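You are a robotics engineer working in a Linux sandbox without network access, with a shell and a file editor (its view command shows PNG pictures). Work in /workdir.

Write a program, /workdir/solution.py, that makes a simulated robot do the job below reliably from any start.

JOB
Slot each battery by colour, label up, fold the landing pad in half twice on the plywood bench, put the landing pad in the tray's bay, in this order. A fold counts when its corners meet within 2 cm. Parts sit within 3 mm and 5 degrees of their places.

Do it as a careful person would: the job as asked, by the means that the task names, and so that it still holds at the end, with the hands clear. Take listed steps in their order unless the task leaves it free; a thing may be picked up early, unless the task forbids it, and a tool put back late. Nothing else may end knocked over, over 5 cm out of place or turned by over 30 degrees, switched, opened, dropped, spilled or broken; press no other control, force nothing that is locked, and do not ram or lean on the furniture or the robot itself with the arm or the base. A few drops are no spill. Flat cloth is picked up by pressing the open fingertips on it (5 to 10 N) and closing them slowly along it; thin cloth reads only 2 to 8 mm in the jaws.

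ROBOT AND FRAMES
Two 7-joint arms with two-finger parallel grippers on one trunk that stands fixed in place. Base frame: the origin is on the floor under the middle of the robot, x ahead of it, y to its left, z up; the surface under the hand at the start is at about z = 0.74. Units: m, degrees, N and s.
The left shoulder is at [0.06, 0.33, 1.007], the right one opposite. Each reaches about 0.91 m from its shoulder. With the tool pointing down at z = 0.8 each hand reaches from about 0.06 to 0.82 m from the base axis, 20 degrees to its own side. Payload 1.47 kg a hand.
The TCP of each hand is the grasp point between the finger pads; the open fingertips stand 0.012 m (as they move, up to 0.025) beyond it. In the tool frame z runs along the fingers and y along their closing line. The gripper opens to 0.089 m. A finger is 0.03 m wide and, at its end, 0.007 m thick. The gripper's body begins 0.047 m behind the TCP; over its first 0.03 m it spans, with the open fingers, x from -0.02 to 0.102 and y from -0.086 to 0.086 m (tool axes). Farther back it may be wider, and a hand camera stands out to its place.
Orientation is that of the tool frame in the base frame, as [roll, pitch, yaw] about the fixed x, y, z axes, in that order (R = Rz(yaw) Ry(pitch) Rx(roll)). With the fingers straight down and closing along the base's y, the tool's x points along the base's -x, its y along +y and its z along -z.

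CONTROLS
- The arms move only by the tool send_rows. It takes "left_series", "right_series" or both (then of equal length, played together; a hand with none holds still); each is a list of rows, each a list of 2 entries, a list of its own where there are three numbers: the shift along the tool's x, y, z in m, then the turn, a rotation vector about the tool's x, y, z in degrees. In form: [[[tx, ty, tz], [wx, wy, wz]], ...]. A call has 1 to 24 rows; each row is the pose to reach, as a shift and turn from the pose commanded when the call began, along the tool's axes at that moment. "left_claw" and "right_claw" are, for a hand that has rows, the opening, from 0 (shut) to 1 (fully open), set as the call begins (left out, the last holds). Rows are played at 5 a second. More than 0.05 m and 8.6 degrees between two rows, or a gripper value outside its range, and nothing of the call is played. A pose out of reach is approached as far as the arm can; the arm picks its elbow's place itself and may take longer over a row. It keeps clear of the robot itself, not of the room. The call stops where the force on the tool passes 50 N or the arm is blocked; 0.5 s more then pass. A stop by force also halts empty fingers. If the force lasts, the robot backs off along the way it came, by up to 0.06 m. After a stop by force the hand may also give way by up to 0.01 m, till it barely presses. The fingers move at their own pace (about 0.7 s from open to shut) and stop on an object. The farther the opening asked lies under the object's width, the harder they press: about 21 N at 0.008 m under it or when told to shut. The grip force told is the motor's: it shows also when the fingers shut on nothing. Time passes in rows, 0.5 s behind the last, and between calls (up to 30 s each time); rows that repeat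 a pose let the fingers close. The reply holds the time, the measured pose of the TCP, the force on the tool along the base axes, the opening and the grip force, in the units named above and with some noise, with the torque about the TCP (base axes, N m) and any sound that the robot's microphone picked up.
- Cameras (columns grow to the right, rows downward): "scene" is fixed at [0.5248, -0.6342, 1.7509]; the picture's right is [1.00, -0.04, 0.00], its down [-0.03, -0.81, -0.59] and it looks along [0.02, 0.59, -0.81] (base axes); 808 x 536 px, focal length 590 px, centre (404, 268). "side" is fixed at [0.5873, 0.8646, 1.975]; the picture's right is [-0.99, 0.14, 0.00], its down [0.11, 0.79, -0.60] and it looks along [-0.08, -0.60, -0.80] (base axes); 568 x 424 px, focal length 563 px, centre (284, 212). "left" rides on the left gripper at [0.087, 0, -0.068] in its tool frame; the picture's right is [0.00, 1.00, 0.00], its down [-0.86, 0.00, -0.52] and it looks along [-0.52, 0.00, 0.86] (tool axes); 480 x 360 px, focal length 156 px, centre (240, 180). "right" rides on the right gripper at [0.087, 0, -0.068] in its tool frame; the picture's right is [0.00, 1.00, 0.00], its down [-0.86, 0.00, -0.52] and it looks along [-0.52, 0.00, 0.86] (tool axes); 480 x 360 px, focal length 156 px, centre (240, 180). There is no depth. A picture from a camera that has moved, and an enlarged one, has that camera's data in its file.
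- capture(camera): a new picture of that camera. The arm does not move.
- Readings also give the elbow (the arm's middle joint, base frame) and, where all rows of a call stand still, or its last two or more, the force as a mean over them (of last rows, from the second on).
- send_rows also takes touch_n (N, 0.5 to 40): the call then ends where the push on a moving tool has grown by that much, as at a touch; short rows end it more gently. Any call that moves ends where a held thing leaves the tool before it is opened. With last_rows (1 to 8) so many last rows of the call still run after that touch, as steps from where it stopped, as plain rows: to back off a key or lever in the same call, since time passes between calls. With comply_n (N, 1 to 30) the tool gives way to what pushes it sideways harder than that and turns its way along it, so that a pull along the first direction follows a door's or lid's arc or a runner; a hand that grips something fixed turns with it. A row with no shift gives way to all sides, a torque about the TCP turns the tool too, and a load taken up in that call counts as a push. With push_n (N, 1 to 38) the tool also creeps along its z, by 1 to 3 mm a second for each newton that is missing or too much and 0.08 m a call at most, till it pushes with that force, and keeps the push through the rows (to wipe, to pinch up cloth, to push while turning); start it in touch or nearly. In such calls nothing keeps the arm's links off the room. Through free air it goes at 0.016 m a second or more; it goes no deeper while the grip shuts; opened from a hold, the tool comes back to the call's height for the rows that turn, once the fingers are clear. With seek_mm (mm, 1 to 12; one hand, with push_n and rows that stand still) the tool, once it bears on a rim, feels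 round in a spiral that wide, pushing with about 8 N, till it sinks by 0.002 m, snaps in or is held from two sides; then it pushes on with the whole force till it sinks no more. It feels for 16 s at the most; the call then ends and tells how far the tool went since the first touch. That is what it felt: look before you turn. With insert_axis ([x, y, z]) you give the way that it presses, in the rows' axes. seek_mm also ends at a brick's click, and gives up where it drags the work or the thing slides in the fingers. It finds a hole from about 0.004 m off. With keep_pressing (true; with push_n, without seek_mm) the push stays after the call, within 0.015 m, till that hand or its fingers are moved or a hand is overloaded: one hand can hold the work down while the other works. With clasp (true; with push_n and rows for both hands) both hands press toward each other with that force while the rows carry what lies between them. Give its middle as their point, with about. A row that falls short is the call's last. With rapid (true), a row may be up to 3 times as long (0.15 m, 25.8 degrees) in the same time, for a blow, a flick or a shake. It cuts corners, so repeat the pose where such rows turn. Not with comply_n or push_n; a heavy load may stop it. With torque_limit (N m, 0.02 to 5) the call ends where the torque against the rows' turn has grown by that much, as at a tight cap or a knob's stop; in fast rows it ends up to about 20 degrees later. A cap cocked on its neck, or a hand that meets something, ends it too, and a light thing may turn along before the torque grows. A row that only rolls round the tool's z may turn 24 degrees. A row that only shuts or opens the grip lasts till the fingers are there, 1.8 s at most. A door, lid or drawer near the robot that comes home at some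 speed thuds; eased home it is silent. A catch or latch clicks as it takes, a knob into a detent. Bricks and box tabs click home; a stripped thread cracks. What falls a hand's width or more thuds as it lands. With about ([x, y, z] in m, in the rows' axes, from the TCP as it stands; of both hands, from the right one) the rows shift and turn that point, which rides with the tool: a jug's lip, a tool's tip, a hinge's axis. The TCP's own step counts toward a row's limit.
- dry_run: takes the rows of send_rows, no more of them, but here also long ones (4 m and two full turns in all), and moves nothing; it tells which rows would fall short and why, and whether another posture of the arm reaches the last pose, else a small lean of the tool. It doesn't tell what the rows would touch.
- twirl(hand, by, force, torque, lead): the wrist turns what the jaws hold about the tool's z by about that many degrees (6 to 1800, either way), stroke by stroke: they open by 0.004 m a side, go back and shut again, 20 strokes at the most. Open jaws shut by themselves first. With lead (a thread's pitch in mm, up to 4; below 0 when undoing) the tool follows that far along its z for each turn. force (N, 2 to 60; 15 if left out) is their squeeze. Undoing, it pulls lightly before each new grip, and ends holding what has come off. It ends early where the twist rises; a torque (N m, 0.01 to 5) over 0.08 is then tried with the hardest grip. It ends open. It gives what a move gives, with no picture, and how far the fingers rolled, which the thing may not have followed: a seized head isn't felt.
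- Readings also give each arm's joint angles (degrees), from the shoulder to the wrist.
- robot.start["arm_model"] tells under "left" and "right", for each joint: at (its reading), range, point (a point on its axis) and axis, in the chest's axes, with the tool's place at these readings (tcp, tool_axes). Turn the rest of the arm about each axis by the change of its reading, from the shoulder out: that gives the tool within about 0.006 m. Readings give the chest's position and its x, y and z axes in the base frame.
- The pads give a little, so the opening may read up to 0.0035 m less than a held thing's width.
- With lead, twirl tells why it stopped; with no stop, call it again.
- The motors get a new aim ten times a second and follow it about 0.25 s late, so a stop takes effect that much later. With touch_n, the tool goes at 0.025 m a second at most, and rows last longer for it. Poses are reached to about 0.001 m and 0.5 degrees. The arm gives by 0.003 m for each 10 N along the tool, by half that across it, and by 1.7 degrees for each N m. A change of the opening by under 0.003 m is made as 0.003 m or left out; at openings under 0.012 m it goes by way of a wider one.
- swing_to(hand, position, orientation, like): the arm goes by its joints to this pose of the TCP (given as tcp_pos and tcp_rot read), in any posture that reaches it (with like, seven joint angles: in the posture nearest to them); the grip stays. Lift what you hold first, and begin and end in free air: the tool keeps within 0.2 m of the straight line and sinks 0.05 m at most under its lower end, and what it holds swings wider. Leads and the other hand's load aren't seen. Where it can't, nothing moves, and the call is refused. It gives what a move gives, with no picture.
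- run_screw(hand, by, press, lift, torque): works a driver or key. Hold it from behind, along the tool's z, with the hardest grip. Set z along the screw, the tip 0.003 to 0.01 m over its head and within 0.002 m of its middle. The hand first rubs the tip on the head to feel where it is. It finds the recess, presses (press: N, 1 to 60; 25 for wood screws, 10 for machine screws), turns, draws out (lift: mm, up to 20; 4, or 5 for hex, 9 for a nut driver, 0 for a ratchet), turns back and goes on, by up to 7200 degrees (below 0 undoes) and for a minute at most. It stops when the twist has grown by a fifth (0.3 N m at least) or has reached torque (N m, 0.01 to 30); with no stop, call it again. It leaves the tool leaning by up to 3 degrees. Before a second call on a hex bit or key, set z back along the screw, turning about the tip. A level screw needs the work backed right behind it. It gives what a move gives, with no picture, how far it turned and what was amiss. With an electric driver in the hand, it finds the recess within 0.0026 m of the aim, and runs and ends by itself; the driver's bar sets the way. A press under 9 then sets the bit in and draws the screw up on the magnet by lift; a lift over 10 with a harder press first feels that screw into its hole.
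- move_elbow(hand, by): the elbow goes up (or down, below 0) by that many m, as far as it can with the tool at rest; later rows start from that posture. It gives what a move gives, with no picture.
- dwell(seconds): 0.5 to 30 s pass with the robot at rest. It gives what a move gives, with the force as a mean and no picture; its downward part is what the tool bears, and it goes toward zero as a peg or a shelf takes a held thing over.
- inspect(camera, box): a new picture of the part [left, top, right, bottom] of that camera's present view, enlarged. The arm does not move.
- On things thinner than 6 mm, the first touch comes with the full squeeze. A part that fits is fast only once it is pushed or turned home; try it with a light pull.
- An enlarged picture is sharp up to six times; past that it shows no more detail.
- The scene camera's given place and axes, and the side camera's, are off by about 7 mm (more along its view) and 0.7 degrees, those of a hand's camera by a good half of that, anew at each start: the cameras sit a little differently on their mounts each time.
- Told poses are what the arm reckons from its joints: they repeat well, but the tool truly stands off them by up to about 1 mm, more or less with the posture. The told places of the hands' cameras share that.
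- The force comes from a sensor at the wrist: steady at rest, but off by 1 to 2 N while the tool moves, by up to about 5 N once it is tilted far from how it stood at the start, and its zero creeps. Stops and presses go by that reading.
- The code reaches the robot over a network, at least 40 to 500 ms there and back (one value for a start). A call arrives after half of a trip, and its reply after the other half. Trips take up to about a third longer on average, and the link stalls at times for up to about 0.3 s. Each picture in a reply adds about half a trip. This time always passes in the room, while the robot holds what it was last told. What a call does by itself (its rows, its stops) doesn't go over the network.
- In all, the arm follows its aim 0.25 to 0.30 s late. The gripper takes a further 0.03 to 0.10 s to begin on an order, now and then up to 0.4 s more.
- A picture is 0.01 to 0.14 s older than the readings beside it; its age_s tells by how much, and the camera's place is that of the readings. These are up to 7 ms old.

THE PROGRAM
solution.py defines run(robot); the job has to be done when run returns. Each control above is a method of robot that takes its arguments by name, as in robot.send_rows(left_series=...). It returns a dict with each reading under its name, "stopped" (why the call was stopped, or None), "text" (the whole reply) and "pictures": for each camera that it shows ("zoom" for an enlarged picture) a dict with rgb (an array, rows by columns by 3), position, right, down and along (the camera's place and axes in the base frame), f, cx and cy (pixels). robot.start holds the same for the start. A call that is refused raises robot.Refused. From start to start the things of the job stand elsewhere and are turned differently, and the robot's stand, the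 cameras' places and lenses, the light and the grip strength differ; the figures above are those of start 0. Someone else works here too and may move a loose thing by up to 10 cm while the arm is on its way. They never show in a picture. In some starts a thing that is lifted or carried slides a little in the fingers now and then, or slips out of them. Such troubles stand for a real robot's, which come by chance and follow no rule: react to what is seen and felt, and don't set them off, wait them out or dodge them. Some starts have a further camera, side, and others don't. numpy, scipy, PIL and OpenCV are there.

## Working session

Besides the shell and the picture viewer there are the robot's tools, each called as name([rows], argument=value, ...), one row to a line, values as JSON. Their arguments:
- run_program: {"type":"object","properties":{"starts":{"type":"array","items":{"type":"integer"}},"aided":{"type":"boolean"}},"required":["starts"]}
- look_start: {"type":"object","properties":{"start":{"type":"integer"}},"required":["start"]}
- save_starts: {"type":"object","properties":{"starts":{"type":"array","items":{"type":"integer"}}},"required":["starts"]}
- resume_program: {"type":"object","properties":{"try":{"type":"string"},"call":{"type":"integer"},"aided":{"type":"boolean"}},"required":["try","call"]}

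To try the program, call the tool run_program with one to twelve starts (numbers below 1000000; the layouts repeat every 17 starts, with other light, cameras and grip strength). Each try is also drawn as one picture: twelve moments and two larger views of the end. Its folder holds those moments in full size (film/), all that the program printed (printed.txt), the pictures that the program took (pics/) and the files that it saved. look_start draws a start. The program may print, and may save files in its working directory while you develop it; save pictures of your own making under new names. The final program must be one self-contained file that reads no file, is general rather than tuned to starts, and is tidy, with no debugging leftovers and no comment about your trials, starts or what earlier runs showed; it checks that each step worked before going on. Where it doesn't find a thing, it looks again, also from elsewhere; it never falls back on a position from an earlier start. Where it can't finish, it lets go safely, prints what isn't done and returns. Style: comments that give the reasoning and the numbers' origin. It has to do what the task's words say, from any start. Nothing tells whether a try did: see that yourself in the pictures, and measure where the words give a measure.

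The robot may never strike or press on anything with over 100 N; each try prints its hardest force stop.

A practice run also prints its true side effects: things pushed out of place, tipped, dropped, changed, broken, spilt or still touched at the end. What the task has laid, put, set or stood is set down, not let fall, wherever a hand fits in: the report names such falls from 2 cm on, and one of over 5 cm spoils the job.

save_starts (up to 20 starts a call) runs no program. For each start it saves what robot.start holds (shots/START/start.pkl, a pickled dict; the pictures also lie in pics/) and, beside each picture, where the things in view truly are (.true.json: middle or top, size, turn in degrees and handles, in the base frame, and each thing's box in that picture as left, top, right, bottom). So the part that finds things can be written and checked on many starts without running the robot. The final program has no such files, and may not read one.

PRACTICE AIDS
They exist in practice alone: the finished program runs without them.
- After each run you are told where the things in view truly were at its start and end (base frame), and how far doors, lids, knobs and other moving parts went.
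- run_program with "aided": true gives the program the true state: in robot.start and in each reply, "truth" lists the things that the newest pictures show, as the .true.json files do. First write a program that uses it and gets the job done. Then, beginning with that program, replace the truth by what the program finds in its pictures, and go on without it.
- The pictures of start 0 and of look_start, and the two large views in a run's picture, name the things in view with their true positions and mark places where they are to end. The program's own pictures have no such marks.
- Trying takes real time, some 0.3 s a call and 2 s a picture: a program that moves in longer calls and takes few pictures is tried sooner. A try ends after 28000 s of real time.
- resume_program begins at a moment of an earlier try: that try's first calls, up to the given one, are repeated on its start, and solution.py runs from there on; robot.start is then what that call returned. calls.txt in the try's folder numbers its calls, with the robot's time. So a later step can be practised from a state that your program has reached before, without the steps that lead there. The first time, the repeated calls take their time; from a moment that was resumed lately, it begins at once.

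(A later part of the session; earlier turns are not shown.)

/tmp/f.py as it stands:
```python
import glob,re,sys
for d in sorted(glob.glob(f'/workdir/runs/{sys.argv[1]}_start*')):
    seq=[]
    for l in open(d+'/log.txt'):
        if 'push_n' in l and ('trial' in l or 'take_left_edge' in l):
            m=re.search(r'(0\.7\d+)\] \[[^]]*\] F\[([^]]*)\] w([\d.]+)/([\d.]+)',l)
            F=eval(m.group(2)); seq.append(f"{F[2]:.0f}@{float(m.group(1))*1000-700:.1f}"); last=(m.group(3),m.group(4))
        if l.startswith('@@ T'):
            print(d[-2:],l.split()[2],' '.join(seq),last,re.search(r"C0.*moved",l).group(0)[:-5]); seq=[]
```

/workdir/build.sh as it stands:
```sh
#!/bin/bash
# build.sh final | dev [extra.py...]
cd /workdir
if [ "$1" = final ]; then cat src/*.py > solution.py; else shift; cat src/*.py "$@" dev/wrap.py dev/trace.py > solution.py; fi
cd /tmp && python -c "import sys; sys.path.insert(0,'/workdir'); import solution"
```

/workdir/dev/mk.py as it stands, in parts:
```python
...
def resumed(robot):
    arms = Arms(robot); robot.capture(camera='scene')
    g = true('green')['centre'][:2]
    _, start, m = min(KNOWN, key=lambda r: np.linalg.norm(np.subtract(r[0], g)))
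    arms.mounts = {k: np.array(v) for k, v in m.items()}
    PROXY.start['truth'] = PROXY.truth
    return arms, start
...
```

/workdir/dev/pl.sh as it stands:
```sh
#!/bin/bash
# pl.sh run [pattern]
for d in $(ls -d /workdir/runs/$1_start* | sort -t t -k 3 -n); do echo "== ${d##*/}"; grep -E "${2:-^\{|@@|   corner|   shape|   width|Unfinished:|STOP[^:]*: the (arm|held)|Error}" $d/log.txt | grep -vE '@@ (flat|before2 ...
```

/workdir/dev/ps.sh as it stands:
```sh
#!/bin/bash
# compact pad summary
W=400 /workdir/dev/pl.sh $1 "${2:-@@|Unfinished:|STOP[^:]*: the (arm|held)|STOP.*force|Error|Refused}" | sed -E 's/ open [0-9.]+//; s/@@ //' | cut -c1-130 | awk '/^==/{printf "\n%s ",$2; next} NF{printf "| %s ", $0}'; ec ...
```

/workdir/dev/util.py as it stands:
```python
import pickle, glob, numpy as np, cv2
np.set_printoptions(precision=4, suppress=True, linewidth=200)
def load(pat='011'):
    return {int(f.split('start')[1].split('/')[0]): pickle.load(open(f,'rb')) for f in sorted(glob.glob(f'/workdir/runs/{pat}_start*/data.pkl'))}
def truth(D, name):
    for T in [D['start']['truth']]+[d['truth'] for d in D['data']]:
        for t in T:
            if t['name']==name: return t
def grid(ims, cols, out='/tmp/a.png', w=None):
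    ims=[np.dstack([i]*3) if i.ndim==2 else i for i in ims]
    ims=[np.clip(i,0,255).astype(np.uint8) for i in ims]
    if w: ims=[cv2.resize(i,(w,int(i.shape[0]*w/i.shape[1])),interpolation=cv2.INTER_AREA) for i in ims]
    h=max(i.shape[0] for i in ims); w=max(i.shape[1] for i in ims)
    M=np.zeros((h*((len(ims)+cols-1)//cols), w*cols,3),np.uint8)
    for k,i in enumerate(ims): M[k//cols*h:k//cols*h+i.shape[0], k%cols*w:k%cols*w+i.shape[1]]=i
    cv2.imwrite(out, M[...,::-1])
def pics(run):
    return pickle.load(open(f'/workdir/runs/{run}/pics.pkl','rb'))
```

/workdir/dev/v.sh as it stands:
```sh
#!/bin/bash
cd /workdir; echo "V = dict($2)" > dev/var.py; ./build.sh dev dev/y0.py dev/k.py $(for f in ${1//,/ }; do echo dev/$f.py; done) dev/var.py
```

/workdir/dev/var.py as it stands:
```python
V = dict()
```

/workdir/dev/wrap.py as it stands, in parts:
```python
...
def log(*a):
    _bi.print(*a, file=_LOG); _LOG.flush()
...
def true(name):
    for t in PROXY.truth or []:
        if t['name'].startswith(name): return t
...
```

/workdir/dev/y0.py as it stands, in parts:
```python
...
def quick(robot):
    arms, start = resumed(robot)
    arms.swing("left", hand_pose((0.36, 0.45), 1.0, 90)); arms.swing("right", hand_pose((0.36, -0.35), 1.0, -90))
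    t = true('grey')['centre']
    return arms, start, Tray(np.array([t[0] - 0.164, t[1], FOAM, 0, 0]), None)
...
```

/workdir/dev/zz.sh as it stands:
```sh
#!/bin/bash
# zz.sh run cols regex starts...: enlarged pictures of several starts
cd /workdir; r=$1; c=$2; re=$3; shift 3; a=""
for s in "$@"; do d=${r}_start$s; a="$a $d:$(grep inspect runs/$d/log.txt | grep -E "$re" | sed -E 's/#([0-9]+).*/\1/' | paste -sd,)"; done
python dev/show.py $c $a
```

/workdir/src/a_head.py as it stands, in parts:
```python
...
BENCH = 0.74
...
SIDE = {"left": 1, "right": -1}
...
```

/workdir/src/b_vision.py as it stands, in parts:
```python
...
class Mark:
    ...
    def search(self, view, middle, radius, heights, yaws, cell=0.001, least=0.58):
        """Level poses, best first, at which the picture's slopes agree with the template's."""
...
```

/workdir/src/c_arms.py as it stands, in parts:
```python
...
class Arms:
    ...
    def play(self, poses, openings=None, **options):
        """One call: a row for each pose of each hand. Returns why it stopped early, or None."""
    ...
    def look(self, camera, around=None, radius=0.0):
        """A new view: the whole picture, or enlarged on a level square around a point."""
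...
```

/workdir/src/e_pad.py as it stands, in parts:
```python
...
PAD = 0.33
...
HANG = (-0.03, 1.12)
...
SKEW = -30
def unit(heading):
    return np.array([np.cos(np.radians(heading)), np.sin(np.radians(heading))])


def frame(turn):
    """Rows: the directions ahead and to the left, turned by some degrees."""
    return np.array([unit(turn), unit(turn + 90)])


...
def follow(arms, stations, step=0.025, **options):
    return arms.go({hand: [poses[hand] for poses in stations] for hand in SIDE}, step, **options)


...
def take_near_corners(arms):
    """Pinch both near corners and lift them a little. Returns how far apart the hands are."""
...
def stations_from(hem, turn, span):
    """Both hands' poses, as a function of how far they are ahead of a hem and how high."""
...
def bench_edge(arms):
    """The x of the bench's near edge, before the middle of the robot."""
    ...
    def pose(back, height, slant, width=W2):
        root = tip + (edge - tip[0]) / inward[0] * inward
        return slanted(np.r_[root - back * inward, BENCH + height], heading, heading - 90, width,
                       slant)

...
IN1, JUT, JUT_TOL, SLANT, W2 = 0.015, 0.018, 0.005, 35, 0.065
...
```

```bash
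cd /workdir; dev/ps.sh 071; grep -n -E "capture|inspect" runs/071_start22/log.txt | cut -c1-160 | head -40; cat dev/show.py; python - <<'E'
import json,glob
for s in range(17):
    f=glob.glob(f'shots/{s}/*scene*.true.json')+glob.glob(f'shots/{s}/pics/*scene*.true.json')
    if not f: print(s,'none'); continue
    t=json.load(open(f[0]))
    t=t if isinstance(t,list) else t.get('things',t)
    for o in t:
        if o['name'].startswith('landing'): print(s, o.get('own_corners'), o.get('lies_open'))
E
```

```text
071_start18 | edge 221.5 | w 2.9 2.0 | hem -30.9 x 207 err [-1,-3] [-1,3] z 0 | F1 R [5,5,2] L [4,1,1] C2 [202,-36,738] C3 [377,249,741] | T R [0,1,-1] L [3,2,1] C2 [206,-35,759] C3 [377,248,741] | depth 18 w 2.3 | w 5.2 | landed C0 [-5,3,0] C1 [6,-18,32] C2 [8,-14,35] MAX 41 xy 24 C3 [377,245,741] top 0.776 | opened C0 [-6,4,0] C1 [9,-17,34] C2 [15,-19,39] MAX 50 xy 31 C3 [377,245,741] top 0.78 | F2 C0 [-6,2,0] C1 [-3,2,14] C2 [0,-4,16] MAX 18 xy 9 C3 [377,246,741] top 0.768 
071_start22 | edge 218.5 | w 2.4 4.0 | hem -31.4 x 164 err [-93,-38] [-50,-82] z 0 | hem -30.6 x 194 err [-91,-46] [-48,-83] z 1 | hem -30.7 x 199 err [-90,-46] [-49,-82] z 1 | F1 R [60,-67,5] L [-54,-50,2] C2 [187,-19,720] C3 [445,190,741] | T R [65,-62,32] L [-65,-52,6] C2 [186,-19,718] C3 [445,189,741] | depth 15 w 1.6 | w 0.0 | landed R [54,242,38] L [-67,-49,4] C2 [204,-23,729] C3 [445,189,741] | opened R [58,237,43] L [-67,-49,4] C2 [204,-23,729] C3 [445,189,741] | F2 R [50,249,25] L [-68,-48,0] C2 [204,-23,729] C3 [445,189,741] 
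071_start23 | edge 220.5 | w 5.1 2.4 | hem -30.8 x 205 err [0,-2] [-2,6] z -1 | F1 R [7,8,2] L [-2,3,0] C2 [194,-44,738] C3 [374,242,741] | T R [3,5,-5] L [-4,3,0] C2 [203,-42,763] C3 [374,241,741] | depth 25 w 2.4 | w 2.0 | landed C0 [-7,5,0] C1 [7,-19,33] C2 [7,-13,40] MAX 46 xy 28 C3 [376,233,741] top 0.785 | opened C0 [-7,5,0] C1 [13,-24,35] C2 [17,-18,45] MAX 56 xy 35 C3 [376,233,741] top 0.786 | F2 C0 [-10,5,0] C1 [-9,1,7] C2 [-2,2,18] MAX 20 xy 11 C3 [376,233,741] top 0.759 
071_start27 | edge 219.5 | w 2.4 4.1 | hem -30.4 x 202 err [1,-3] [-3,5] z -1 | F1 R [5,2,3] L [5,1,1] C2 [198,-42,736] C3 [368,246,741] | T R [-1,-2,3] L [3,1,1] C2 [204,-41,761] C3 [369,246,741] | depth 22 w 2.4 | w 4.8 | landed C0 [-5,3,0] C1 [11,-13,37] C2 [14,-12,37] MAX 44 xy 24 C3 [370,241,741] top 0.778 | opened C0 [-6,3,0] C1 [13,-16,40] C2 [16,-14,41] MAX 50 xy 28 C3 [370,241,741] top 0.782 | F2 C0 [-7,3,0] C1 [2,9,6] C2 [2,2,8] MAX 13 xy 11 C3 [370,241,741] top 0.77 
1:#1 capture {'camera': 'scene'} [resumed<quick<DEV]
5:#5 capture {'camera': 'right'} [look<bench_edge<bench_edge<DEV]
6:#6 inspect {'camera': 'right', 'box': [155, 63, 289, 163]} [look<bench_edge<bench_edge<DEV]
10:#9 capture {'camera': 'left'} [look<near_corners<take_near_corners<fold_toward_robot<DEV]
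12:#11 capture {'camera': 'left'} [look<corner_near<take_near_corners<fold_toward_robot<DEV]
13:#12 inspect {'camera': 'left', 'box': [186, 126, 295, 208]} [look<corner_near<take_near_corners<fold_toward_robot<DEV]
14:#13 capture {'camera': 'right'} [look<corner_near<take_near_corners<fold_toward_robot<DEV]
15:#14 inspect {'camera': 'right', 'box': [185, 122, 297, 206]} [look<corner_near<take_near_corners<fold_toward_robot<DEV]
29:#27 capture {'camera': 'left'} [look<drape<fold_toward_robot<DEV]
30:#28 capture {'camera': 'right'} [look<drape<fold_toward_robot<DEV]
37:#34 capture {'camera': 'left'} [look<drape<fold_toward_robot<DEV]
38:#35 capture {'camera': 'right'} [look<drape<fold_toward_robot<DEV]
45:#41 capture {'camera': 'left'} [look<drape<fold_toward_robot<DEV]
46:#42 capture {'camera': 'right'} [look<drape<fold_toward_robot<DEV]
52:#47 capture {'camera': 'scene'} [padlog<DEV]
57:#51 capture {'camera': 'left'} [look<corner_near<take_jutting_corners<take_jutting_corners<fold_to_left<DEV]
58:#52 inspect {'camera': 'left', 'box': [129, 127, 275, 237]} [look<corner_near<take_jutting_corners<take_jutting_corners<fold_to_left<DEV]
64:#58 capture {'camera': 'left'} [padlog<take_jutting_corners<fold_to_left<DEV]
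67:#59 capture {'camera': 'left'} [look<jaws<take_jutting_corners<fold_to_left<DEV]
68:#60 inspect {'camera': 'left', 'box': [140, 144, 318, 278]} [look<jaws<take_jutting_corners<fold_to_left<DEV]
69:#61 capture {'camera': 'right'} [look<corner_near<fold_to_left<DEV]
70:#62 inspect {'camera': 'right', 'box': [165, 79, 334, 206]} [look<corner_near<fold_to_left<DEV]
80:#71 capture {'camera': 'left'} [look<corner_near<fold_to_left<DEV]
81:#72 inspect {'camera': 'left', 'box': [294, 113, 452, 231]} [look<corner_near<fold_to_left<DEV]
84:#75 capture {'camera': 'left'} [padlog<note<fold_to_left<DEV]
86:#76 capture {'camera': 'left'} [look<jaws<note<fold_to_left<DEV]
87:#77 inspect {'camera': 'left', 'box': [165, 125, 354, 267]} [look<jaws<note<fold_to_left<DEV]
91:#81 capture {'camera': 'left'} [padlog<note<fold_to_left<DEV]
93:#82 capture {'camera': 'left'} [look<jaws<note<fold_to_left<DEV]
94:#83 inspect {'camera': 'left', 'box': [166, 125, 356, 267]} [look<jaws<note<fold_to_left<DEV]
96:#85 capture {'camera': 'scene'} [padlog<DEV]
99:#87 capture {'camera': 'scene'} [corners_now<DEV]
101:#89 capture {'camera': 'left'} [look<side_view<DEV]
102:#90 inspect {'camera': 'left', 'box': [180, 132, 286, 212]} [look<side_view<DEV]
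import sys; sys.path.insert(0,'/workdir/dev')
from util import *
# show.py cols run:n,n,n run:n ...
ims=[]
for a in sys.argv[2:]:
    r,ns=a.split(':'); P=pickle.load(open(f'/workdir/runs/{r}/pics.pkl','rb'))
    for n in (sorted(P) if ns=='all' else map(int,ns.split(','))):
        im=P[n]['pic']['rgb'].copy(); im=cv2.resize(im,(480,int(480*im.shape[0]/im.shape[1])),interpolation=cv2.INTER_AREA); cv2.putText(im,f'{r} #{n}',(3,14),0,0.45,(0,255,255)); ims.append(im)
grid(ims,int(sys.argv[1]))
0 [[0.603, 0.454, 0.741], [0.539, 0.133, 0.741], [0.864, 0.073, 0.741], [0.789, 0.272, 0.741]] 0.88
1 [[0.469, 0.334, 0.741], [0.428, 0.01, 0.741], [0.757, -0.026, 0.741], [0.668, 0.167, 0.741]] 0.88
2 [[0.458, 0.467, 0.741], [0.461, 0.14, 0.741], [0.791, 0.148, 0.741], [0.677, 0.327, 0.741]] 0.88
3 [[0.43, 0.278, 0.741], [0.464, -0.048, 0.741], [0.796, -0.003, 0.741], [0.66, 0.16, 0.741]] 0.89
4 [[0.517, 0.318, 0.741], [0.507, -0.009, 0.741], [0.837, -0.014, 0.741], [0.73, 0.169, 0.741]] 0.88
5 [[0.452, 0.332, 0.741], [0.462, 0.005, 0.741], [0.792, 0.02, 0.741], [0.674, 0.196, 0.741]] 0.89
6 [[0.604, 0.38, 0.741], [0.525, 0.063, 0.741], [0.847, -0.012, 0.741], [0.782, 0.19, 0.741]] 0.89
7 [[0.526, 0.448, 0.741], [0.553, 0.122, 0.741], [0.881, 0.154, 0.741], [0.755, 0.324, 0.741]] 0.88
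8 [[0.545, 0.425, 0.741], [0.504, 0.101, 0.741], [0.832, 0.064, 0.741], [0.744, 0.257, 0.741]] 0.88
9 [[0.58, 0.404, 0.741], [0.503, 0.086, 0.741], [0.825, 0.014, 0.741], [0.759, 0.215, 0.741]] 0.88
10 [[0.487, 0.322, 0.741], [0.566, 0.004, 0.741], [0.885, 0.089, 0.741], [0.733, 0.237, 0.741]] 0.89
11 [[0.451, 0.276, 0.741], [0.483, -0.05, 0.741], [0.811, -0.012, 0.741], [0.682, 0.156, 0.741]] 0.88
12 [[0.577, 0.51, 0.741], [0.575, 0.183, 0.741], [0.905, 0.186, 0.741], [0.793, 0.367, 0.741]] 0.88
13 [[0.552, 0.453, 0.741], [0.522, 0.127, 0.741], [0.851, 0.102, 0.741], [0.756, 0.292, 0.741]] 0.88
14 [[0.468, 0.414, 0.741], [0.416, 0.091, 0.741], [0.743, 0.043, 0.741], [0.661, 0.239, 0.741]] 0.88
15 [[0.537, 0.472, 0.741], [0.536, 0.145, 0.741], [0.866, 0.149, 0.741], [0.755, 0.33, 0.741]] 0.88
16 [[0.435, 0.331, 0.741], [0.447, 0.003, 0.741], [0.777, 0.021, 0.741], [0.658, 0.197, 0.741]] 0.88
```

```bash
cd /workdir; rm -f /tmp/a.png; python dev/show.py 3 071_start22:9,27,28,47 071_start18:27,28; sed -n 20,52p runs/071_start22/log.txt | cut -c1-330; ls runs/071_start22 runs/071_start22/film
```

```text
#19 31.6  [press<pinch<pinch<take_near_corners<fold_toward_robot<DEV] {'push_n': 7, 'left_claw': 0.25, 'right_claw': 0.25} l: [0.4685, 0.3174, 0.7655] [179.3, 0.0, 91.3] F[1.3, 0.3, 6.5] w0.0221/1.3 r: [0.4768, 0.0225, 0.7661] [179.5, -0.3, 91.5] F[1.7, 0.4, 6.6] w0.0192/0.6  
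#20 33.3  [press<pinch<pinch<take_near_corners<fold_toward_robot<DEV] {'push_n': 7, 'left_claw': 0.16, 'right_claw': 0.16} l: [0.4682, 0.3171, 0.7655] [179.7, 0.0, 91.4] F[1.4, 0.6, 6.5] w0.0096/0.6 r: [0.4753, 0.0225, 0.7659] [179.5, -0.1, 91.7] F[0.0, -0.1, 7.3] w0.0141/0.0  
#21 34.8  [press<pinch<pinch<take_near_corners<fold_toward_robot<DEV] {'push_n': 7, 'left_claw': 0.0, 'right_claw': 0.0} l: [0.4671, 0.3165, 0.7651] [179.8, -0.1, 91.4] F[-0.3, -0.6, 8.0] w0.0024/8.6 r: [0.4752, 0.0224, 0.7657] [179.6, 0.1, 91.7] F[0.5, -0.1, 6.8] w0.004/4.5  
@@ w 2.4 4.0
#22 36.6  [follow<take_near_corners<fold_toward_robot<DEV] {} l: [0.4647, 0.3167, 0.7962] [-179.8, -0.1, 91.4] F[0.1, 0.0, -0.1] w0.0024/8.9 r: [0.4736, 0.021, 0.7952] [-179.9, 0.0, 91.7] F[-0.2, 0.3, -0.4] w0.0019/28.5  
#23 40.2  [follow<drape<fold_toward_robot<DEV] {} l: [0.3274, 0.2558, 1.1174] [-180.0, 0.3, 59.9] F[0.1, 0.3, -0.3] w0.0024/9.0 r: [0.1795, -0.0003, 1.117] [-179.8, 0.6, 60.2] F[0.1, 0.1, -0.4] w0.0019/28.2  
#24 42.1 dwell [drape<fold_toward_robot<DEV] {'seconds': 1}  
#25 48.0  [follow<drape<fold_toward_robot<DEV] {} l: [0.5222, 0.1433, 0.868] [-179.9, 0.3, 60.0] F[0.2, 0.1, -0.1] w0.0024/9.0 r: [0.3754, -0.1141, 0.8686] [-179.7, 0.1, 60.2] F[0.2, -0.3, -0.2] w0.0019/27.9  
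#26 49.1  [follow<drape<fold_toward_robot<DEV] {} l: [0.5076, 0.1512, 0.8668] [-179.9, 0.3, 60.0] F[-0.5, 0.1, -0.1] w0.0024/8.3 r: [0.3608, -0.1056, 0.8675] [-179.7, 0.1, 60.1] F[-0.1, 0.3, -0.5] w0.0019/28.0  
#27 capture {'camera': 'left'} [look<drape<fold_toward_robot<DEV]
#28 capture {'camera': 'right'} [look<drape<fold_toward_robot<DEV]
@@ hem -31.4 x 164 err [-93, -38] [-50, -82] z 0
#29 52.4  [follow<fold_toward_robot<DEV] {} l: [0.4818, 0.1814, 0.9983] [-180.0, 0.4, 60.0] F[0.0, 0.1, -0.3] w0.0024/8.9 r: [0.3339, -0.0751, 0.9976] [-179.7, 0.2, 60.2] F[0.2, -0.1, -0.6] w0.0019/27.8  
#30 54.6  [follow<drape<fold_toward_robot<DEV] {} l: [0.3522, 0.2553, 1.1191] [-179.8, -0.1, 59.9] F[-0.2, 0.3, -0.2] w0.0024/8.2 r: [0.2043, -0.0003, 1.1184] [-179.7, 0.2, 60.1] F[0.0, 0.2, -0.3] w0.0019/28.1  
#31 56.5 dwell [drape<fold_toward_robot<DEV] {'seconds': 1}  
#32 62.2  [follow<drape<fold_toward_robot<DEV] {} l: [0.5482, 0.1422, 0.8699] [-179.7, -0.1, 60.0] F[0.0, 0.1, 0.2] w0.0024/9.2 r: [0.4, -0.1138, 0.8705] [-180.0, 0.1, 59.8] F[0.0, 0.0, -0.1] w0.0019/27.6  
#33 63.4  [follow<drape<fold_toward_robot<DEV] {} l: [0.5334, 0.1513, 0.868] [-179.6, -0.1, 60.0] F[0.0, 0.1, 0.1] w0.0024/8.8 r: [0.3863, -0.105, 0.8691] [-180.0, 0.1, 59.7] F[-0.2, 0.1, 0.0] w0.0019/28.4  
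#34 capture {'camera': 'left'} [look<drape<fold_toward_robot<DEV]
#35 capture {'camera': 'right'} [look<drape<fold_toward_robot<DEV]
@@ hem -30.6 x 194 err [-91, -46] [-48, -83] z 1
#36 66.7  [follow<fold_toward_robot<DEV] {} l: [0.4861, 0.1809, 0.9988] [179.9, 0.3, 60.0] F[0.0, 0.4, -0.6] w0.0024/8.6 r: [0.3383, -0.0748, 0.9987] [-180.0, 0.1, 59.8] F[0.1, 0.3, -0.7] w0.0019/28.2  
#37 68.9  [follow<drape<fold_toward_robot<DEV] {} l: [0.3567, 0.256, 1.1197] [180.0, -0.1, 60.0] F[-0.1, 0.2, 0.1] w0.0024/8.7 r: [0.2089, -0.0001, 1.1186] [179.9, 0.1, 59.7] F[0.1, 0.0, -0.4] w0.0019/28.3  
#38 70.8 dwell [drape<fold_toward_robot<DEV] {'seconds': 1}  
#39 76.7  [follow<drape<fold_toward_robot<DEV] {} l: [0.5532, 0.1431, 0.871] [-179.8, -0.1, 60.0] F[0.2, 0.2, 0.2] w0.0024/8.7 r: [0.4053, -0.1134, 0.8707] [-179.9, 0.0, 60.2] F[-0.1, -0.3, -0.2] w0.0019/27.5  
#40 77.8  [follow<drape<fold_toward_robot<DEV] {} l: [0.5383, 0.1511, 0.8692] [-179.8, -0.1, 60.0] F[-0.4, 0.1, 0.2] w0.0024/8.6 r: [0.3914, -0.105, 0.8694] [180.0, 0.0, 60.2] F[-0.3, -0.2, -0.5] w0.0019/27.5  
#41 capture {'camera': 'left'} [look<drape<fold_toward_robot<DEV]
#42 capture {'camera': 'right'} [look<drape<fold_toward_robot<DEV]
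@@ hem -30.7 x 199 err [-90, -46] [-49, -82] z 1
#43 81.8  [follow<fold_toward_robot<DEV] {} l: [0.3811, 0.143, 0.7893] [-179.8, 0.3, 58.6] F[-0.1, 0.0, 0.5] w0.0024/8.7 r: [0.2239, -0.1133, 0.7895] [-179.7, 0.1, 58.8] F[0.2, 0.2, -0.4] w0.0019/28.2  
#44 83.2  [follow<fold_toward_robot<DEV] {} l: [0.3811, 0.1433, 0.7817] [-180.0, 0.2, 58.6] F[-0.3, 0.3, -0.1] w0.0024/9.0 r: [0.2242, -0.113, 0.7818] [179.9, -0.1, 58.3] F[-0.1, -0.3, -0.2] w0.0019/28.2  
#45 85.2  [release<fold_toward_robot<DEV] {'left_claw': 0.39, 'right_claw': 0.39} l: [0.3812, 0.1431, 0.7818] [179.8, 0.1, 58.6] F[-0.2, 0.6, 0.1] w0.0344/0.1 r: [0.2241, -0.113, 0.7818] [179.9, -0.1, 58.3] F[-0.2, -0.3, -0.1] w0.0352/0.1  
#46 86.9  [release<fold_toward_robot<DEV] {} l: [0.3808, 0.1428, 0.8504] [179.7, 0.1, 58.6] F[0.2, 0.2, 0.0] w0.0344/0.0 r: [0.2246, -0.1126, 0.8498] [179.8, -0.2, 58.3] F[0.1, -0.2, -0.3] w0.0352/0.0  
#47 capture {'camera': 'scene'} [padlog<DEV]
runs/071_start22:
calls.txt
film
film.png
log.txt
pics
pics.pkl
printed.txt
solution.py

runs/071_start22/film:
00_0s.png
01_6s.png
02_28s.png
03_40s.png
04_55s.png
05_69s.png
06_87s.png
07_97s.png
08_109s.png
09_122s.png
10_146s.png
11_157s.png
```

View /tmp/a.png

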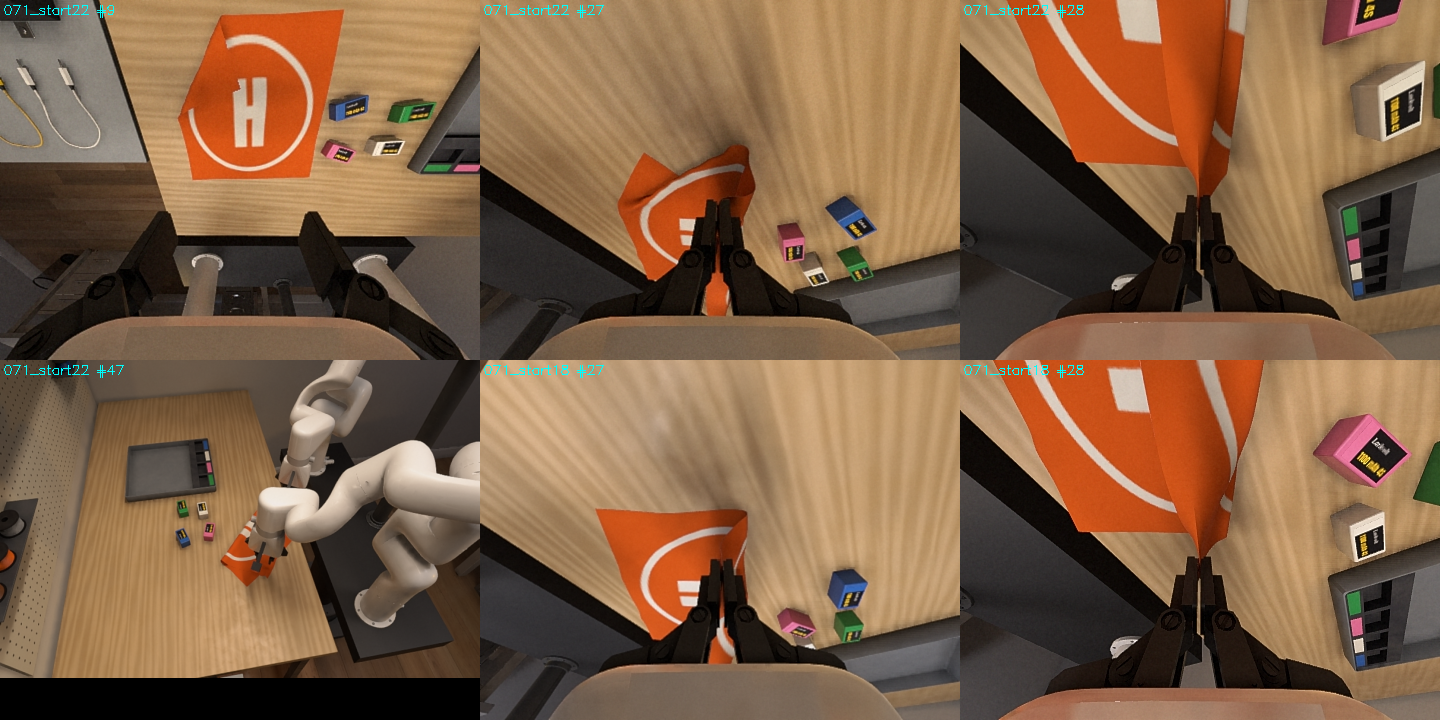

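```bash
cd /workdir; cat > dev/d1.py <<'E'
def cl(arms, tag, hem):
    arms.robot.capture(camera='scene')
    C = np.array(true('landing')['own_corners'])
    r = lambda v: (1000 * np.r_[frame(SKEW) @ (v[:2] - hem), v[2] - BENCH]).round().astype(int).tolist()
    log('@@', tag, 'C3', r(C[3]), 'C2', r(C[2]))
def DEV(robot):
    globals().update(V)
    arms, start, tray = quick(robot)
    edge = bench_edge(arms)
    span = take_near_corners(arms)
    hem = np.array([edge - JUT - 0.004, -0.03]) + PAD / 2 * unit(SKEW + 90)
    station = stations_from(hem, SKEW, span)
    follow(arms, [station(*HANG)], 0.035)
    arms.robot.dwell(seconds=1); cl(arms, 'hang', hem); arms.look('scene', np.r_[hem, 0.9], 0.22); arms.look('right'); 
    for place in [(-0.01, 1.09), (0.05, 1.062), (0.11, 1.035), (0.2, 0.945), (0.29, 0.855), (0.23, 0.875), (0.18, 0.87)]:
        follow(arms, [station(*place)]); cl(arms, str(place[0]), hem)
        if place[0] in (0.05, 0.2): arms.look('scene', np.r_[hem, 0.85], 0.22)
E
dev/v.sh d1 ""
```

```text
(no output)
```

run_program(starts=[22,18,26,21], aided=true)

```text
start 22: the program ran to its end; ended at 66 s after 46 calls; force stops 0; side effects: landing pad is still touched; picture: runs/072_start22/film.png
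truly, at the start (base frame, m): green flight pack middle [0.632, -0.166, 0.756], turned -82.0 degrees; pink flight pack middle [0.542, -0.04, 0.756], turned -106.0 degrees; white flight pack middle [0.557, -0.144, 0.756], turned -87.0 degrees; blue flight pack middle [0.64, -0.029, 0.756], turned -72.0 degrees; landing pad middle [0.617, 0.171, 0.741], its own corners [[0.452, 0.332, 0.741], [0.462, 0.005, 0.741], [0.792, 0.02, 0.741], [0.674, 0.196, 0.741]], 89% lying open; plywood bench top [0.625, -0.275, 0.74], turned -90.0 degrees; tray's bay top [0.714, -0.4, 0.744], turned -90.0 degrees; grey field tray middle [0.67, -0.4, 0.758], turned -90.0 degrees
truly, at the end (base frame, m): green flight pack middle [0.632, -0.166, 0.756], turned -82.0 degrees; pink flight pack middle [0.542, -0.04, 0.756], turned -106.0 degrees; white flight pack middle [0.557, -0.144, 0.756], turned -87.0 degrees; blue flight pack middle [0.64, -0.029, 0.756], turned -72.0 degrees; landing pad middle [0.404, 0.036, 0.764], its own corners [[0.517, 0.165, 0.845], [0.353, -0.118, 0.846], [0.21, -0.045, 0.74], [0.378, 0.245, 0.741]], 63% lying open; plywood bench top [0.625, -0.275, 0.74], turned -90.0 degrees; tray's bay top [0.714, -0.4, 0.744], turned -90.0 degrees; grey field tray middle [0.67, -0.4, 0.758], turned -90.0 degrees

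start 18: the program ran to its end; ended at 48 s after 46 calls; force stops 0; side effects: landing pad is still touched; picture: runs/072_start18/film.png
truly, at the start (base frame, m): green flight pack middle [0.621, -0.187, 0.756], turned -103.0 degrees; pink flight pack middle [0.532, -0.118, 0.756], turned -58.0 degrees; white flight pack middle [0.527, -0.215, 0.756], turned -88.0 degrees; blue flight pack middle [0.633, -0.062, 0.756], turned -109.0 degrees; landing pad middle [0.607, 0.151, 0.741], its own corners [[0.469, 0.335, 0.741], [0.428, 0.01, 0.741], [0.757, -0.026, 0.741], [0.668, 0.167, 0.741]], 88% lying open; plywood bench top [0.625, -0.325, 0.74], turned -90.0 degrees; tray's bay top [0.714, -0.45, 0.744], turned -90.0 degrees; grey field tray middle [0.67, -0.45, 0.758], turned -90.0 degrees
truly, at the end (base frame, m): green flight pack middle [0.621, -0.187, 0.756], turned -103.0 degrees; pink flight pack middle [0.532, -0.118, 0.756], turned -58.0 degrees; white flight pack middle [0.527, -0.215, 0.756], turned -88.0 degrees; blue flight pack middle [0.633, -0.062, 0.756], turned -109.0 degrees; landing pad middle [0.406, 0.033, 0.764], its own corners [[0.52, 0.165, 0.844], [0.354, -0.114, 0.841], [0.215, -0.052, 0.74], [0.379, 0.24, 0.741]], 62% lying open; plywood bench top [0.625, -0.325, 0.74], turned -90.0 degrees; tray's bay top [0.714, -0.45, 0.744], turned -90.0 degrees; white lead middle [0.6, 0.535, 0.742]; grey field tray middle [0.67, -0.45, 0.758], turned -90.0 degrees

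start 26: the program ran to its end; ended at 56 s after 46 calls; force stops 0; side effects: landing pad is still touched; picture: runs/072_start26/film.png
truly, at the start (base frame, m): green flight pack middle [0.628, -0.166, 0.756], turned -98.0 degrees; pink flight pack middle [0.574, -0.06, 0.756], turned -69.0 degrees; white flight pack middle [0.532, -0.152, 0.756], turned -82.0 degrees; blue flight pack middle [0.639, -0.023, 0.756], turned -81.0 degrees; landing pad middle [0.697, 0.206, 0.741], its own corners [[0.58, 0.405, 0.741], [0.503, 0.086, 0.741], [0.825, 0.014, 0.741], [0.759, 0.216, 0.741]], 88% lying open; plywood bench top [0.625, -0.275, 0.74], turned -90.0 degrees; tray's bay top [0.714, -0.4, 0.744], turned -90.0 degrees; grey field tray middle [0.67, -0.4, 0.758], turned -90.0 degrees
truly, at the end (base frame, m): green flight pack middle [0.628, -0.166, 0.756], turned -98.0 degrees; pink flight pack middle [0.574, -0.06, 0.756], turned -69.0 degrees; white flight pack middle [0.532, -0.152, 0.756], turned -82.0 degrees; blue flight pack middle [0.639, -0.023, 0.756], turned -81.0 degrees; landing pad middle [0.408, 0.033, 0.765], its own corners [[0.515, 0.157, 0.853], [0.364, -0.097, 0.84], [0.214, -0.048, 0.74], [0.38, 0.242, 0.741]], 62% lying open; plywood bench top [0.625, -0.275, 0.74], turned -90.0 degrees; tray's bay top [0.714, -0.4, 0.744], turned -90.0 degrees; grey field tray middle [0.67, -0.4, 0.758], turned -90.0 degrees

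start 21: the program ran to its end; ended at 44 s after 46 calls; force stops 0; side effects: landing pad is still touched; picture: runs/072_start21/film.png
truly, at the start (base frame, m): green flight pack middle [0.646, -0.225, 0.756], turned -112.0 degrees; pink flight pack middle [0.568, -0.121, 0.756], turned -112.0 degrees; white flight pack middle [0.572, -0.218, 0.756], turned -120.0 degrees; blue flight pack middle [0.651, -0.054, 0.756], turned -75.0 degrees; landing pad middle [0.671, 0.148, 0.741], its own corners [[0.517, 0.318, 0.741], [0.507, -0.009, 0.741], [0.837, -0.014, 0.741], [0.73, 0.169, 0.741]], 88% lying open; plywood bench top [0.625, -0.325, 0.74], turned -90.0 degrees; tray's bay top [0.714, -0.45, 0.744], turned -90.0 degrees; grey field tray middle [0.67, -0.45, 0.758], turned -90.0 degrees
truly, at the end (base frame, m): green flight pack middle [0.646, -0.225, 0.756], turned -112.0 degrees; pink flight pack middle [0.568, -0.121, 0.756], turned -112.0 degrees; white flight pack middle [0.572, -0.218, 0.756], turned -120.0 degrees; blue flight pack middle [0.651, -0.054, 0.756], turned -75.0 degrees; landing pad middle [0.404, 0.037, 0.765], its own corners [[0.518, 0.165, 0.845], [0.356, -0.114, 0.847], [0.21, -0.043, 0.74], [0.378, 0.246, 0.741]], 63% lying open; plywood bench top [0.625, -0.325, 0.74], turned -90.0 degrees; tray's bay top [0.714, -0.45, 0.744], turned -90.0 degrees; white plug middle [0.698, 0.495, 0.746], turned -90.0 degrees; white lead middle [0.6, 0.535, 0.742]; grey field tray middle [0.67, -0.45, 0.758], turned -90.0 degrees
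```

```bash
cd /workdir; rm -f /tmp/a.png; dev/ps.sh 072; dev/zz.sh 072 3 "'scene'" 22 18
```

```text
072_start18 | edge 221.5 | w 3.6 4.4 | hang C3 [-16,155,41] C2 [-36,-178,45] | -0.01 C3 [10,155,12] C2 [-12,-177,15] | 0.05 C3 [11,159,1] C2 [17,-176,-2] | 0.11 C3 [20,159,1] C2 [24,-177,1] | 0.2 C3 [20,159,1] C2 [24,-177,0] | 0.29 C3 [20,159,1] C2 [24,-176,0] | 0.23 C3 [20,159,1] C2 [24,-176,0] | 0.18 C3 [20,159,1] C2 [24,-176,0] 
072_start21 | edge 219.5 | w 4.7 3.5 | hang C3 [-5,159,43] C2 [-41,-169,40] | -0.01 C3 [16,158,13] C2 [-6,-170,11] | 0.05 C3 [10,165,1] C2 [11,-170,-4] | 0.11 C3 [19,165,1] C2 [18,-171,0] | 0.2 C3 [19,165,1] C2 [17,-170,0] | 0.29 C3 [18,164,1] C2 [17,-170,0] | 0.23 C3 [18,164,1] C2 [17,-170,0] | 0.18 C3 [18,164,1] C2 [17,-170,0] 
072_start22 | edge 218.5 | w 3.2 3.5 | hang C3 [-26,159,41] C2 [-19,-170,40] | -0.01 C3 [-3,160,12] C2 [-2,-169,10] | 0.05 C3 [10,164,1] C2 [12,-172,-4] | 0.11 C3 [20,164,1] C2 [19,-173,0] | 0.2 C3 [19,165,1] C2 [20,-172,0] | 0.29 C3 [20,164,1] C2 [19,-171,0] | 0.23 C3 [20,164,1] C2 [19,-171,0] | 0.18 C3 [20,164,1] C2 [19,-171,0] 
072_start26 | edge 221.5 | w 4.0 3.6 | hang C3 [-9,157,43] C2 [-27,-175,44] | -0.01 C3 [4,156,14] C2 [-16,-176,15] | 0.05 C3 [14,160,1] C2 [11,-175,-3] | 0.11 C3 [20,161,1] C2 [20,-174,0] | 0.2 C3 [20,161,1] C2 [20,-174,0] | 0.29 C3 [20,161,1] C2 [22,-173,0] | 0.23 C3 [20,161,1] C2 [22,-173,0] | 0.18 C3 [20,161,1] C2 [22,-173,0] 
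```

View /tmp/a.png

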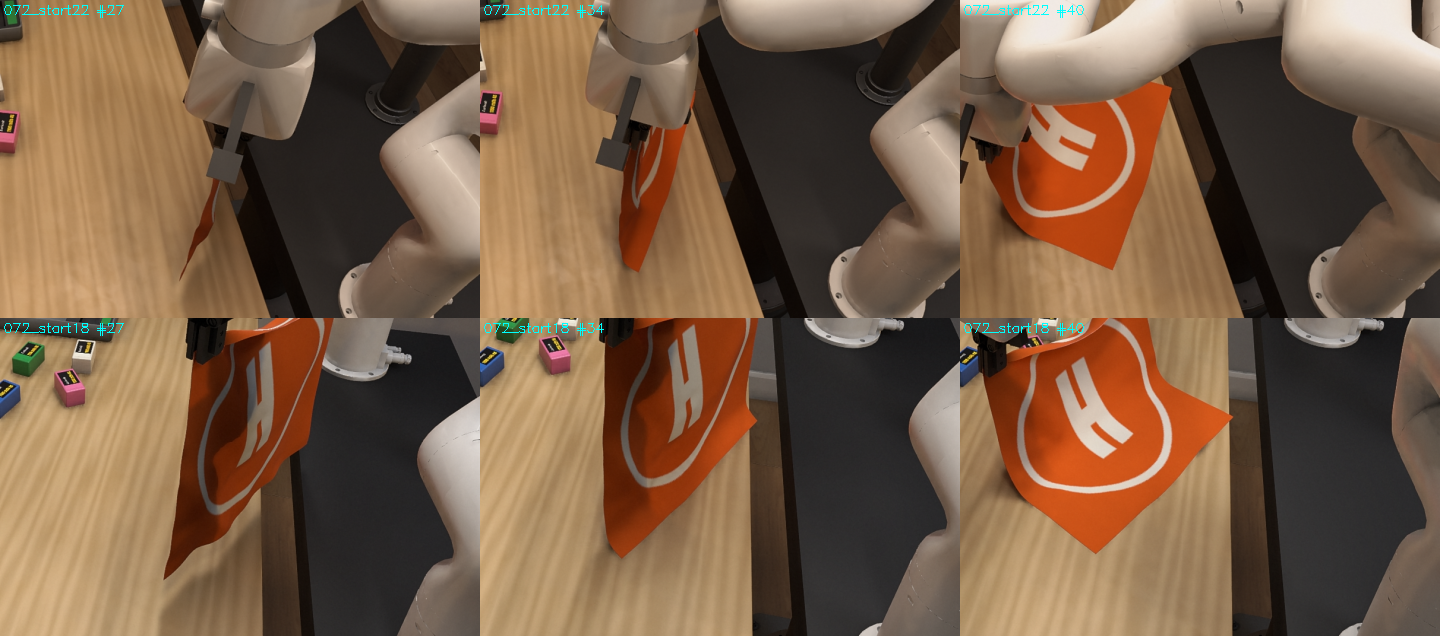

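```bash
cd /workdir; for f in runs/0[3-7]*/log.txt; do grep -H -E "@@ F1" $f | head -1; done | sed -E 's/runs\///; s/\/log.txt:@@ F1//' | awk '{print}' | python -c "
import sys,re
n=0
for l in sys.stdin:
    n+=1
    v=[int(x) for x in re.findall(r'-?\d+',l.split(' ',1)[1].split('C2')[0])][:6]
    if max(map(abs,v))>25: print(l.strip()[:110])
print(n)"
cat > dev/d2.py <<'E'
def cl(arms, tag, hem):
    arms.robot.capture(camera='scene')
    C = np.array(true('landing')['own_corners'])
    r = lambda v: (1000 * np.r_[frame(SKEW) @ (v[:2] - hem), v[2] - BENCH]).round().astype(int).tolist()
    log('@@', tag, 'C3', r(C[3]), 'C2', r(C[2]))
def DEV(robot):
    globals().update(V)
    arms, start = resumed(robot)
    edge, span = 0.2185, np.linalg.norm(arms.pose('left')[:2] - arms.pose('right')[:2])
    hem = np.array([edge - JUT - 0.004, -0.03]) + PAD / 2 * unit(SKEW + 90)
    station = stations_from(hem, SKEW, span)
    cl(arms, 'hang', hem); arms.look('scene', np.r_[hem + 0.1 * unit(SKEW + 90), 0.85], 0.12); arms.look('right'); arms.look('left')
    follow(arms, [station(0.15, 1.17)]); arms.robot.dwell(seconds=1); cl(arms, 'out', hem); arms.look('scene', np.r_[hem + 0.1 * unit(SKEW + 90) + 0.15 * unit(SKEW), 0.9], 0.12)
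    for amp, dz in ((0.06, 0), (0.12, 0), (0, 0.1), (0.14, 0.0)):
        rows = [station(0.15 + s * amp / 2, 1.17 + s * dz / 2) for s in (1, -1, 1, -1, 1, -1, 0, 0)]
        arms.play({h: [r[h] for r in rows] for h in SIDE}, rapid=True)
        arms.robot.dwell(seconds=2); cl(arms, f'shake {amp} {dz}', hem); arms.look('scene', np.r_[hem + 0.1 * unit(SKEW + 90) + 0.15 * unit(SKEW), 0.9], 0.12)
E
dev/v.sh d2 ""; head -30 runs/071_start22/calls.txt | tail -9 | cut -c1-100
```

```text
071_start22 R [60, -67, 5] L [-54, -50, 2] C2 [187, -19, 720] C3 [445, 190, 741]
12
22 36.6 s send_rows
23 40.2 s send_rows
24 42.1 s dwell
25 48.0 s send_rows
26 49.1 s send_rows
27 49.5 s capture
28 50.1 s capture
29 52.4 s send_rows
30 54.6 s send_rows
```

resume_program(try="071_start22", call=24, aided=true)

```text
start 22: the program ran to its end; ended at 83 s after 31 calls; force stops 0; side effects: landing pad is still touched; picture: runs/073_start22/film.png
truly, at the start (base frame, m): green flight pack middle [0.632, -0.166, 0.756], turned -82.0 degrees; pink flight pack middle [0.542, -0.04, 0.756], turned -106.0 degrees; white flight pack middle [0.557, -0.144, 0.756], turned -87.0 degrees; blue flight pack middle [0.64, -0.029, 0.756], turned -72.0 degrees; landing pad middle [0.617, 0.171, 0.741], its own corners [[0.452, 0.332, 0.741], [0.462, 0.005, 0.741], [0.792, 0.02, 0.741], [0.674, 0.196, 0.741]], 89% lying open; plywood bench top [0.625, -0.275, 0.74], turned -90.0 degrees; tray's bay top [0.714, -0.4, 0.744], turned -90.0 degrees; grey field tray middle [0.67, -0.4, 0.758], turned -90.0 degrees
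truly, at the end (base frame, m): green flight pack middle [0.632, -0.166, 0.756], turned -82.0 degrees; pink flight pack middle [0.542, -0.04, 0.756], turned -106.0 degrees; white flight pack middle [0.557, -0.144, 0.756], turned -87.0 degrees; blue flight pack middle [0.64, -0.029, 0.756], turned -72.0 degrees; landing pad middle [0.413, 0.038, 1.004], its own corners [[0.489, 0.176, 1.147], [0.328, -0.102, 1.145], [0.325, -0.096, 0.832], [0.522, 0.171, 0.854]], 9% lying open; plywood bench top [0.625, -0.275, 0.74], turned -90.0 degrees; tray's bay top [0.714, -0.4, 0.744], turned -90.0 degrees
```

```bash
cd /workdir; rm -f /tmp/a.png; ls runs | tail -1; dev/ps.sh 073; dev/zz.sh 073 3 "'scene'" 22
```

```text
073_start22

073_start22 | hang C3 [-7,174,61] C2 [-22,-154,40] | out C3 [171,172,112] C2 [160,-155,93] | shake 0.06 0 C3 [171,172,111] C2 [147,-159,93] | shake 0.12 0 C3 [163,174,111] C2 [148,-160,93] | shake 0 0.1 C3 [166,174,112] C2 [146,-159,92] | shake 0.14 0.0 C3 [180,172,114] C2 [142,-158,92] 
```

View /tmp/a.png

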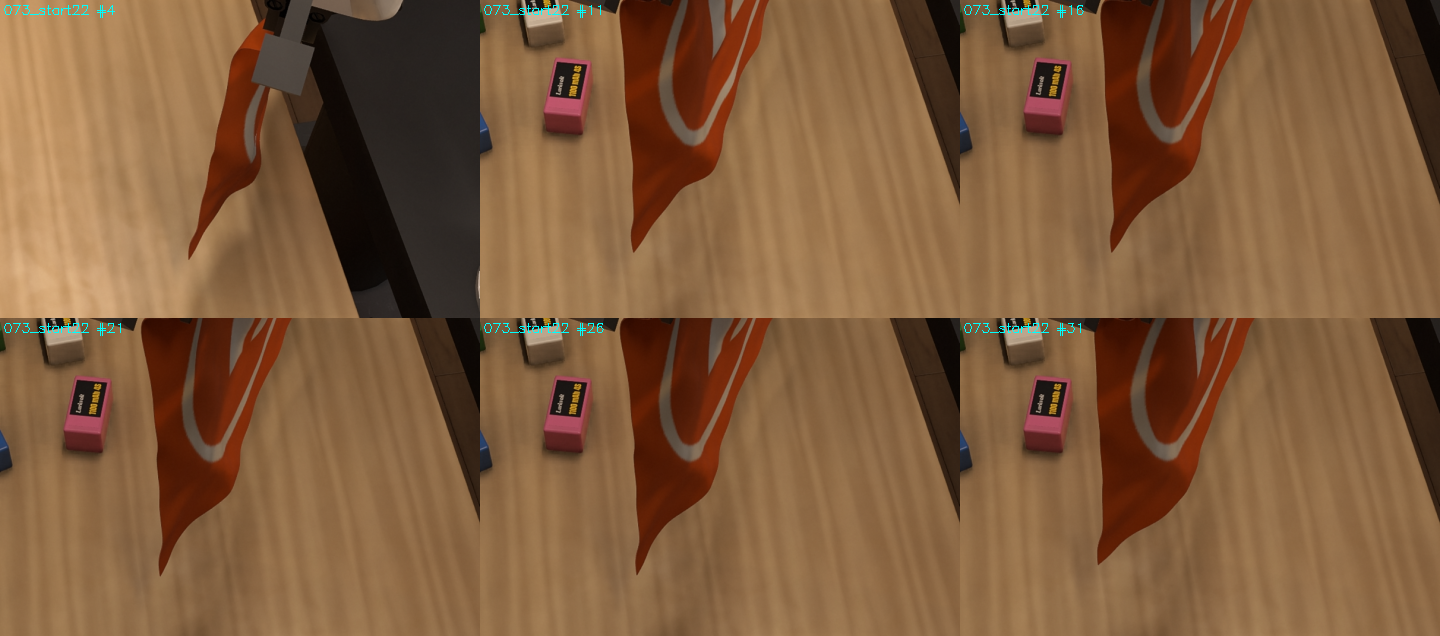

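```bash
cd /workdir; grep -h -o -E "^@@ [A-Za-z0-9_]+" runs/0[2-7]*/log.txt | sort | uniq -c | sort -rn | head -20; grep -l "drape" runs/0*/log.txt | wc -l; grep -H -E "@@ (fold_toward_robot|f1|fold1)" runs/0*/log.txt | head -5 | cut -c1-200
```

```text
     86 @@ drape
     82 @@ J
     80 @@ fold_toward_robot
     64 @@ hem
     48 @@ T
     31 @@ fold_to_right
     29 @@ pat
     29 @@ before_pat
     29 @@ 0
     28 @@ w
     28 @@ DRY
     26 @@ take_right_end
     20 @@ landed
     17 @@ taken
     16 @@ released
     16 @@ edge
     15 @@ take_left_end
     14 @@ open
     14 @@ down
     12 @@ depth
57
runs/015_start1/log.txt:@@ fold1 [[362, 288, 744], [357, -47, 742], [347, -48, 741], [361, 294, 741]] open 0.51 top 0.758 c [0.436, 0.117, 0.742] d03,d12 7 10 max 342
runs/015_start16/log.txt:@@ fold1 [[433, 331, 741], [449, 4, 741], [777, 21, 741], [658, 196, 741]] open 0.87 top 0.752 c [0.601, 0.17, 0.741] d03,d12 262 328 max 463
runs/015_start3/log.txt:@@ fold1 [[397, 410, 725], [373, 281, 742], [563, 207, 741], [443, 332, 741]] open 0.33 top 0.787 c [0.427, 0.278, 0.751] d03,d12 92 204 max 263
runs/015_start4/log.txt:@@ fold1 [[358, 274, 742], [364, -53, 741], [353, -39, 741], [362, 295, 741]] open 0.48 top 0.761 c [0.43, 0.119, 0.743] d03,d12 21 18 max 348
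runs/015_start5/log.txt:@@ fold1 [[378, 322, 743], [370, -4, 742], [351, -9, 741], [365, 325, 741]] open 0.51 top 0.759 c [0.439, 0.153, 0.742] d03,d12 13 20 max 334
```

```bash
cd /workdir; grep -H -E "@@ fold_toward_robot" runs/0*/log.txt | sed -E 's/runs\///; s/\/log.txt:@@ fold_toward_robot//' | python -c "
import sys,re
n=0
for l in sys.stdin:
    n+=1
    if n in (1,40,80): print('  ex',l.strip()[:140])
    m=re.search(r'd03,d12 (\d+) (\d+)',l)
    if m: v=[int(m[1]),int(m[2])]
    else: v=[int(x) for x in re.findall(r'-?\d+',l.split(' ',1)[1].split('C2')[0].split('C3')[0])][:6]
    if max(map(abs,v))>25: print(l.strip()[:140])
print(n)"
```

```text
  ex 021_start18 [[361, 317, 743], [352, -17, 744], [343, -18, 741], [353, 316, 741]] open 0.51 top 0.756 c [0.428, 0.145, 0.742] d03,d12 8 10 ma
029_start22 [[376, 316, 760], [342, -7, 746], [317, 15, 741], [400, 340, 741]] open 0.51 top 0.76 c [0.431, 0.153, 0.742] d03,d12 39 34 max 
030_start22 [[435, 204, 747], [247, -67, 741], [243, -35, 741], [482, 204, 741]] open 0.52 top 0.757 c [0.408, 0.029, 0.742] d03,d12 47 32 m
  ex 037_start33 C1-C2 [-7, 8, 1] C0-C3 [-10, -1, 11] C3-C2 [28, 334, 0] C2 [273, -43, 741] pairs 10 15 open 0.51
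  ex 067_start33 C1-C2 [4, 1, 1] C0-C3 [-3, -6, 7] C3-C2 [0, 335, 0] C2 [269, -57, 741] pairs 4 10 open 0.51
80
```

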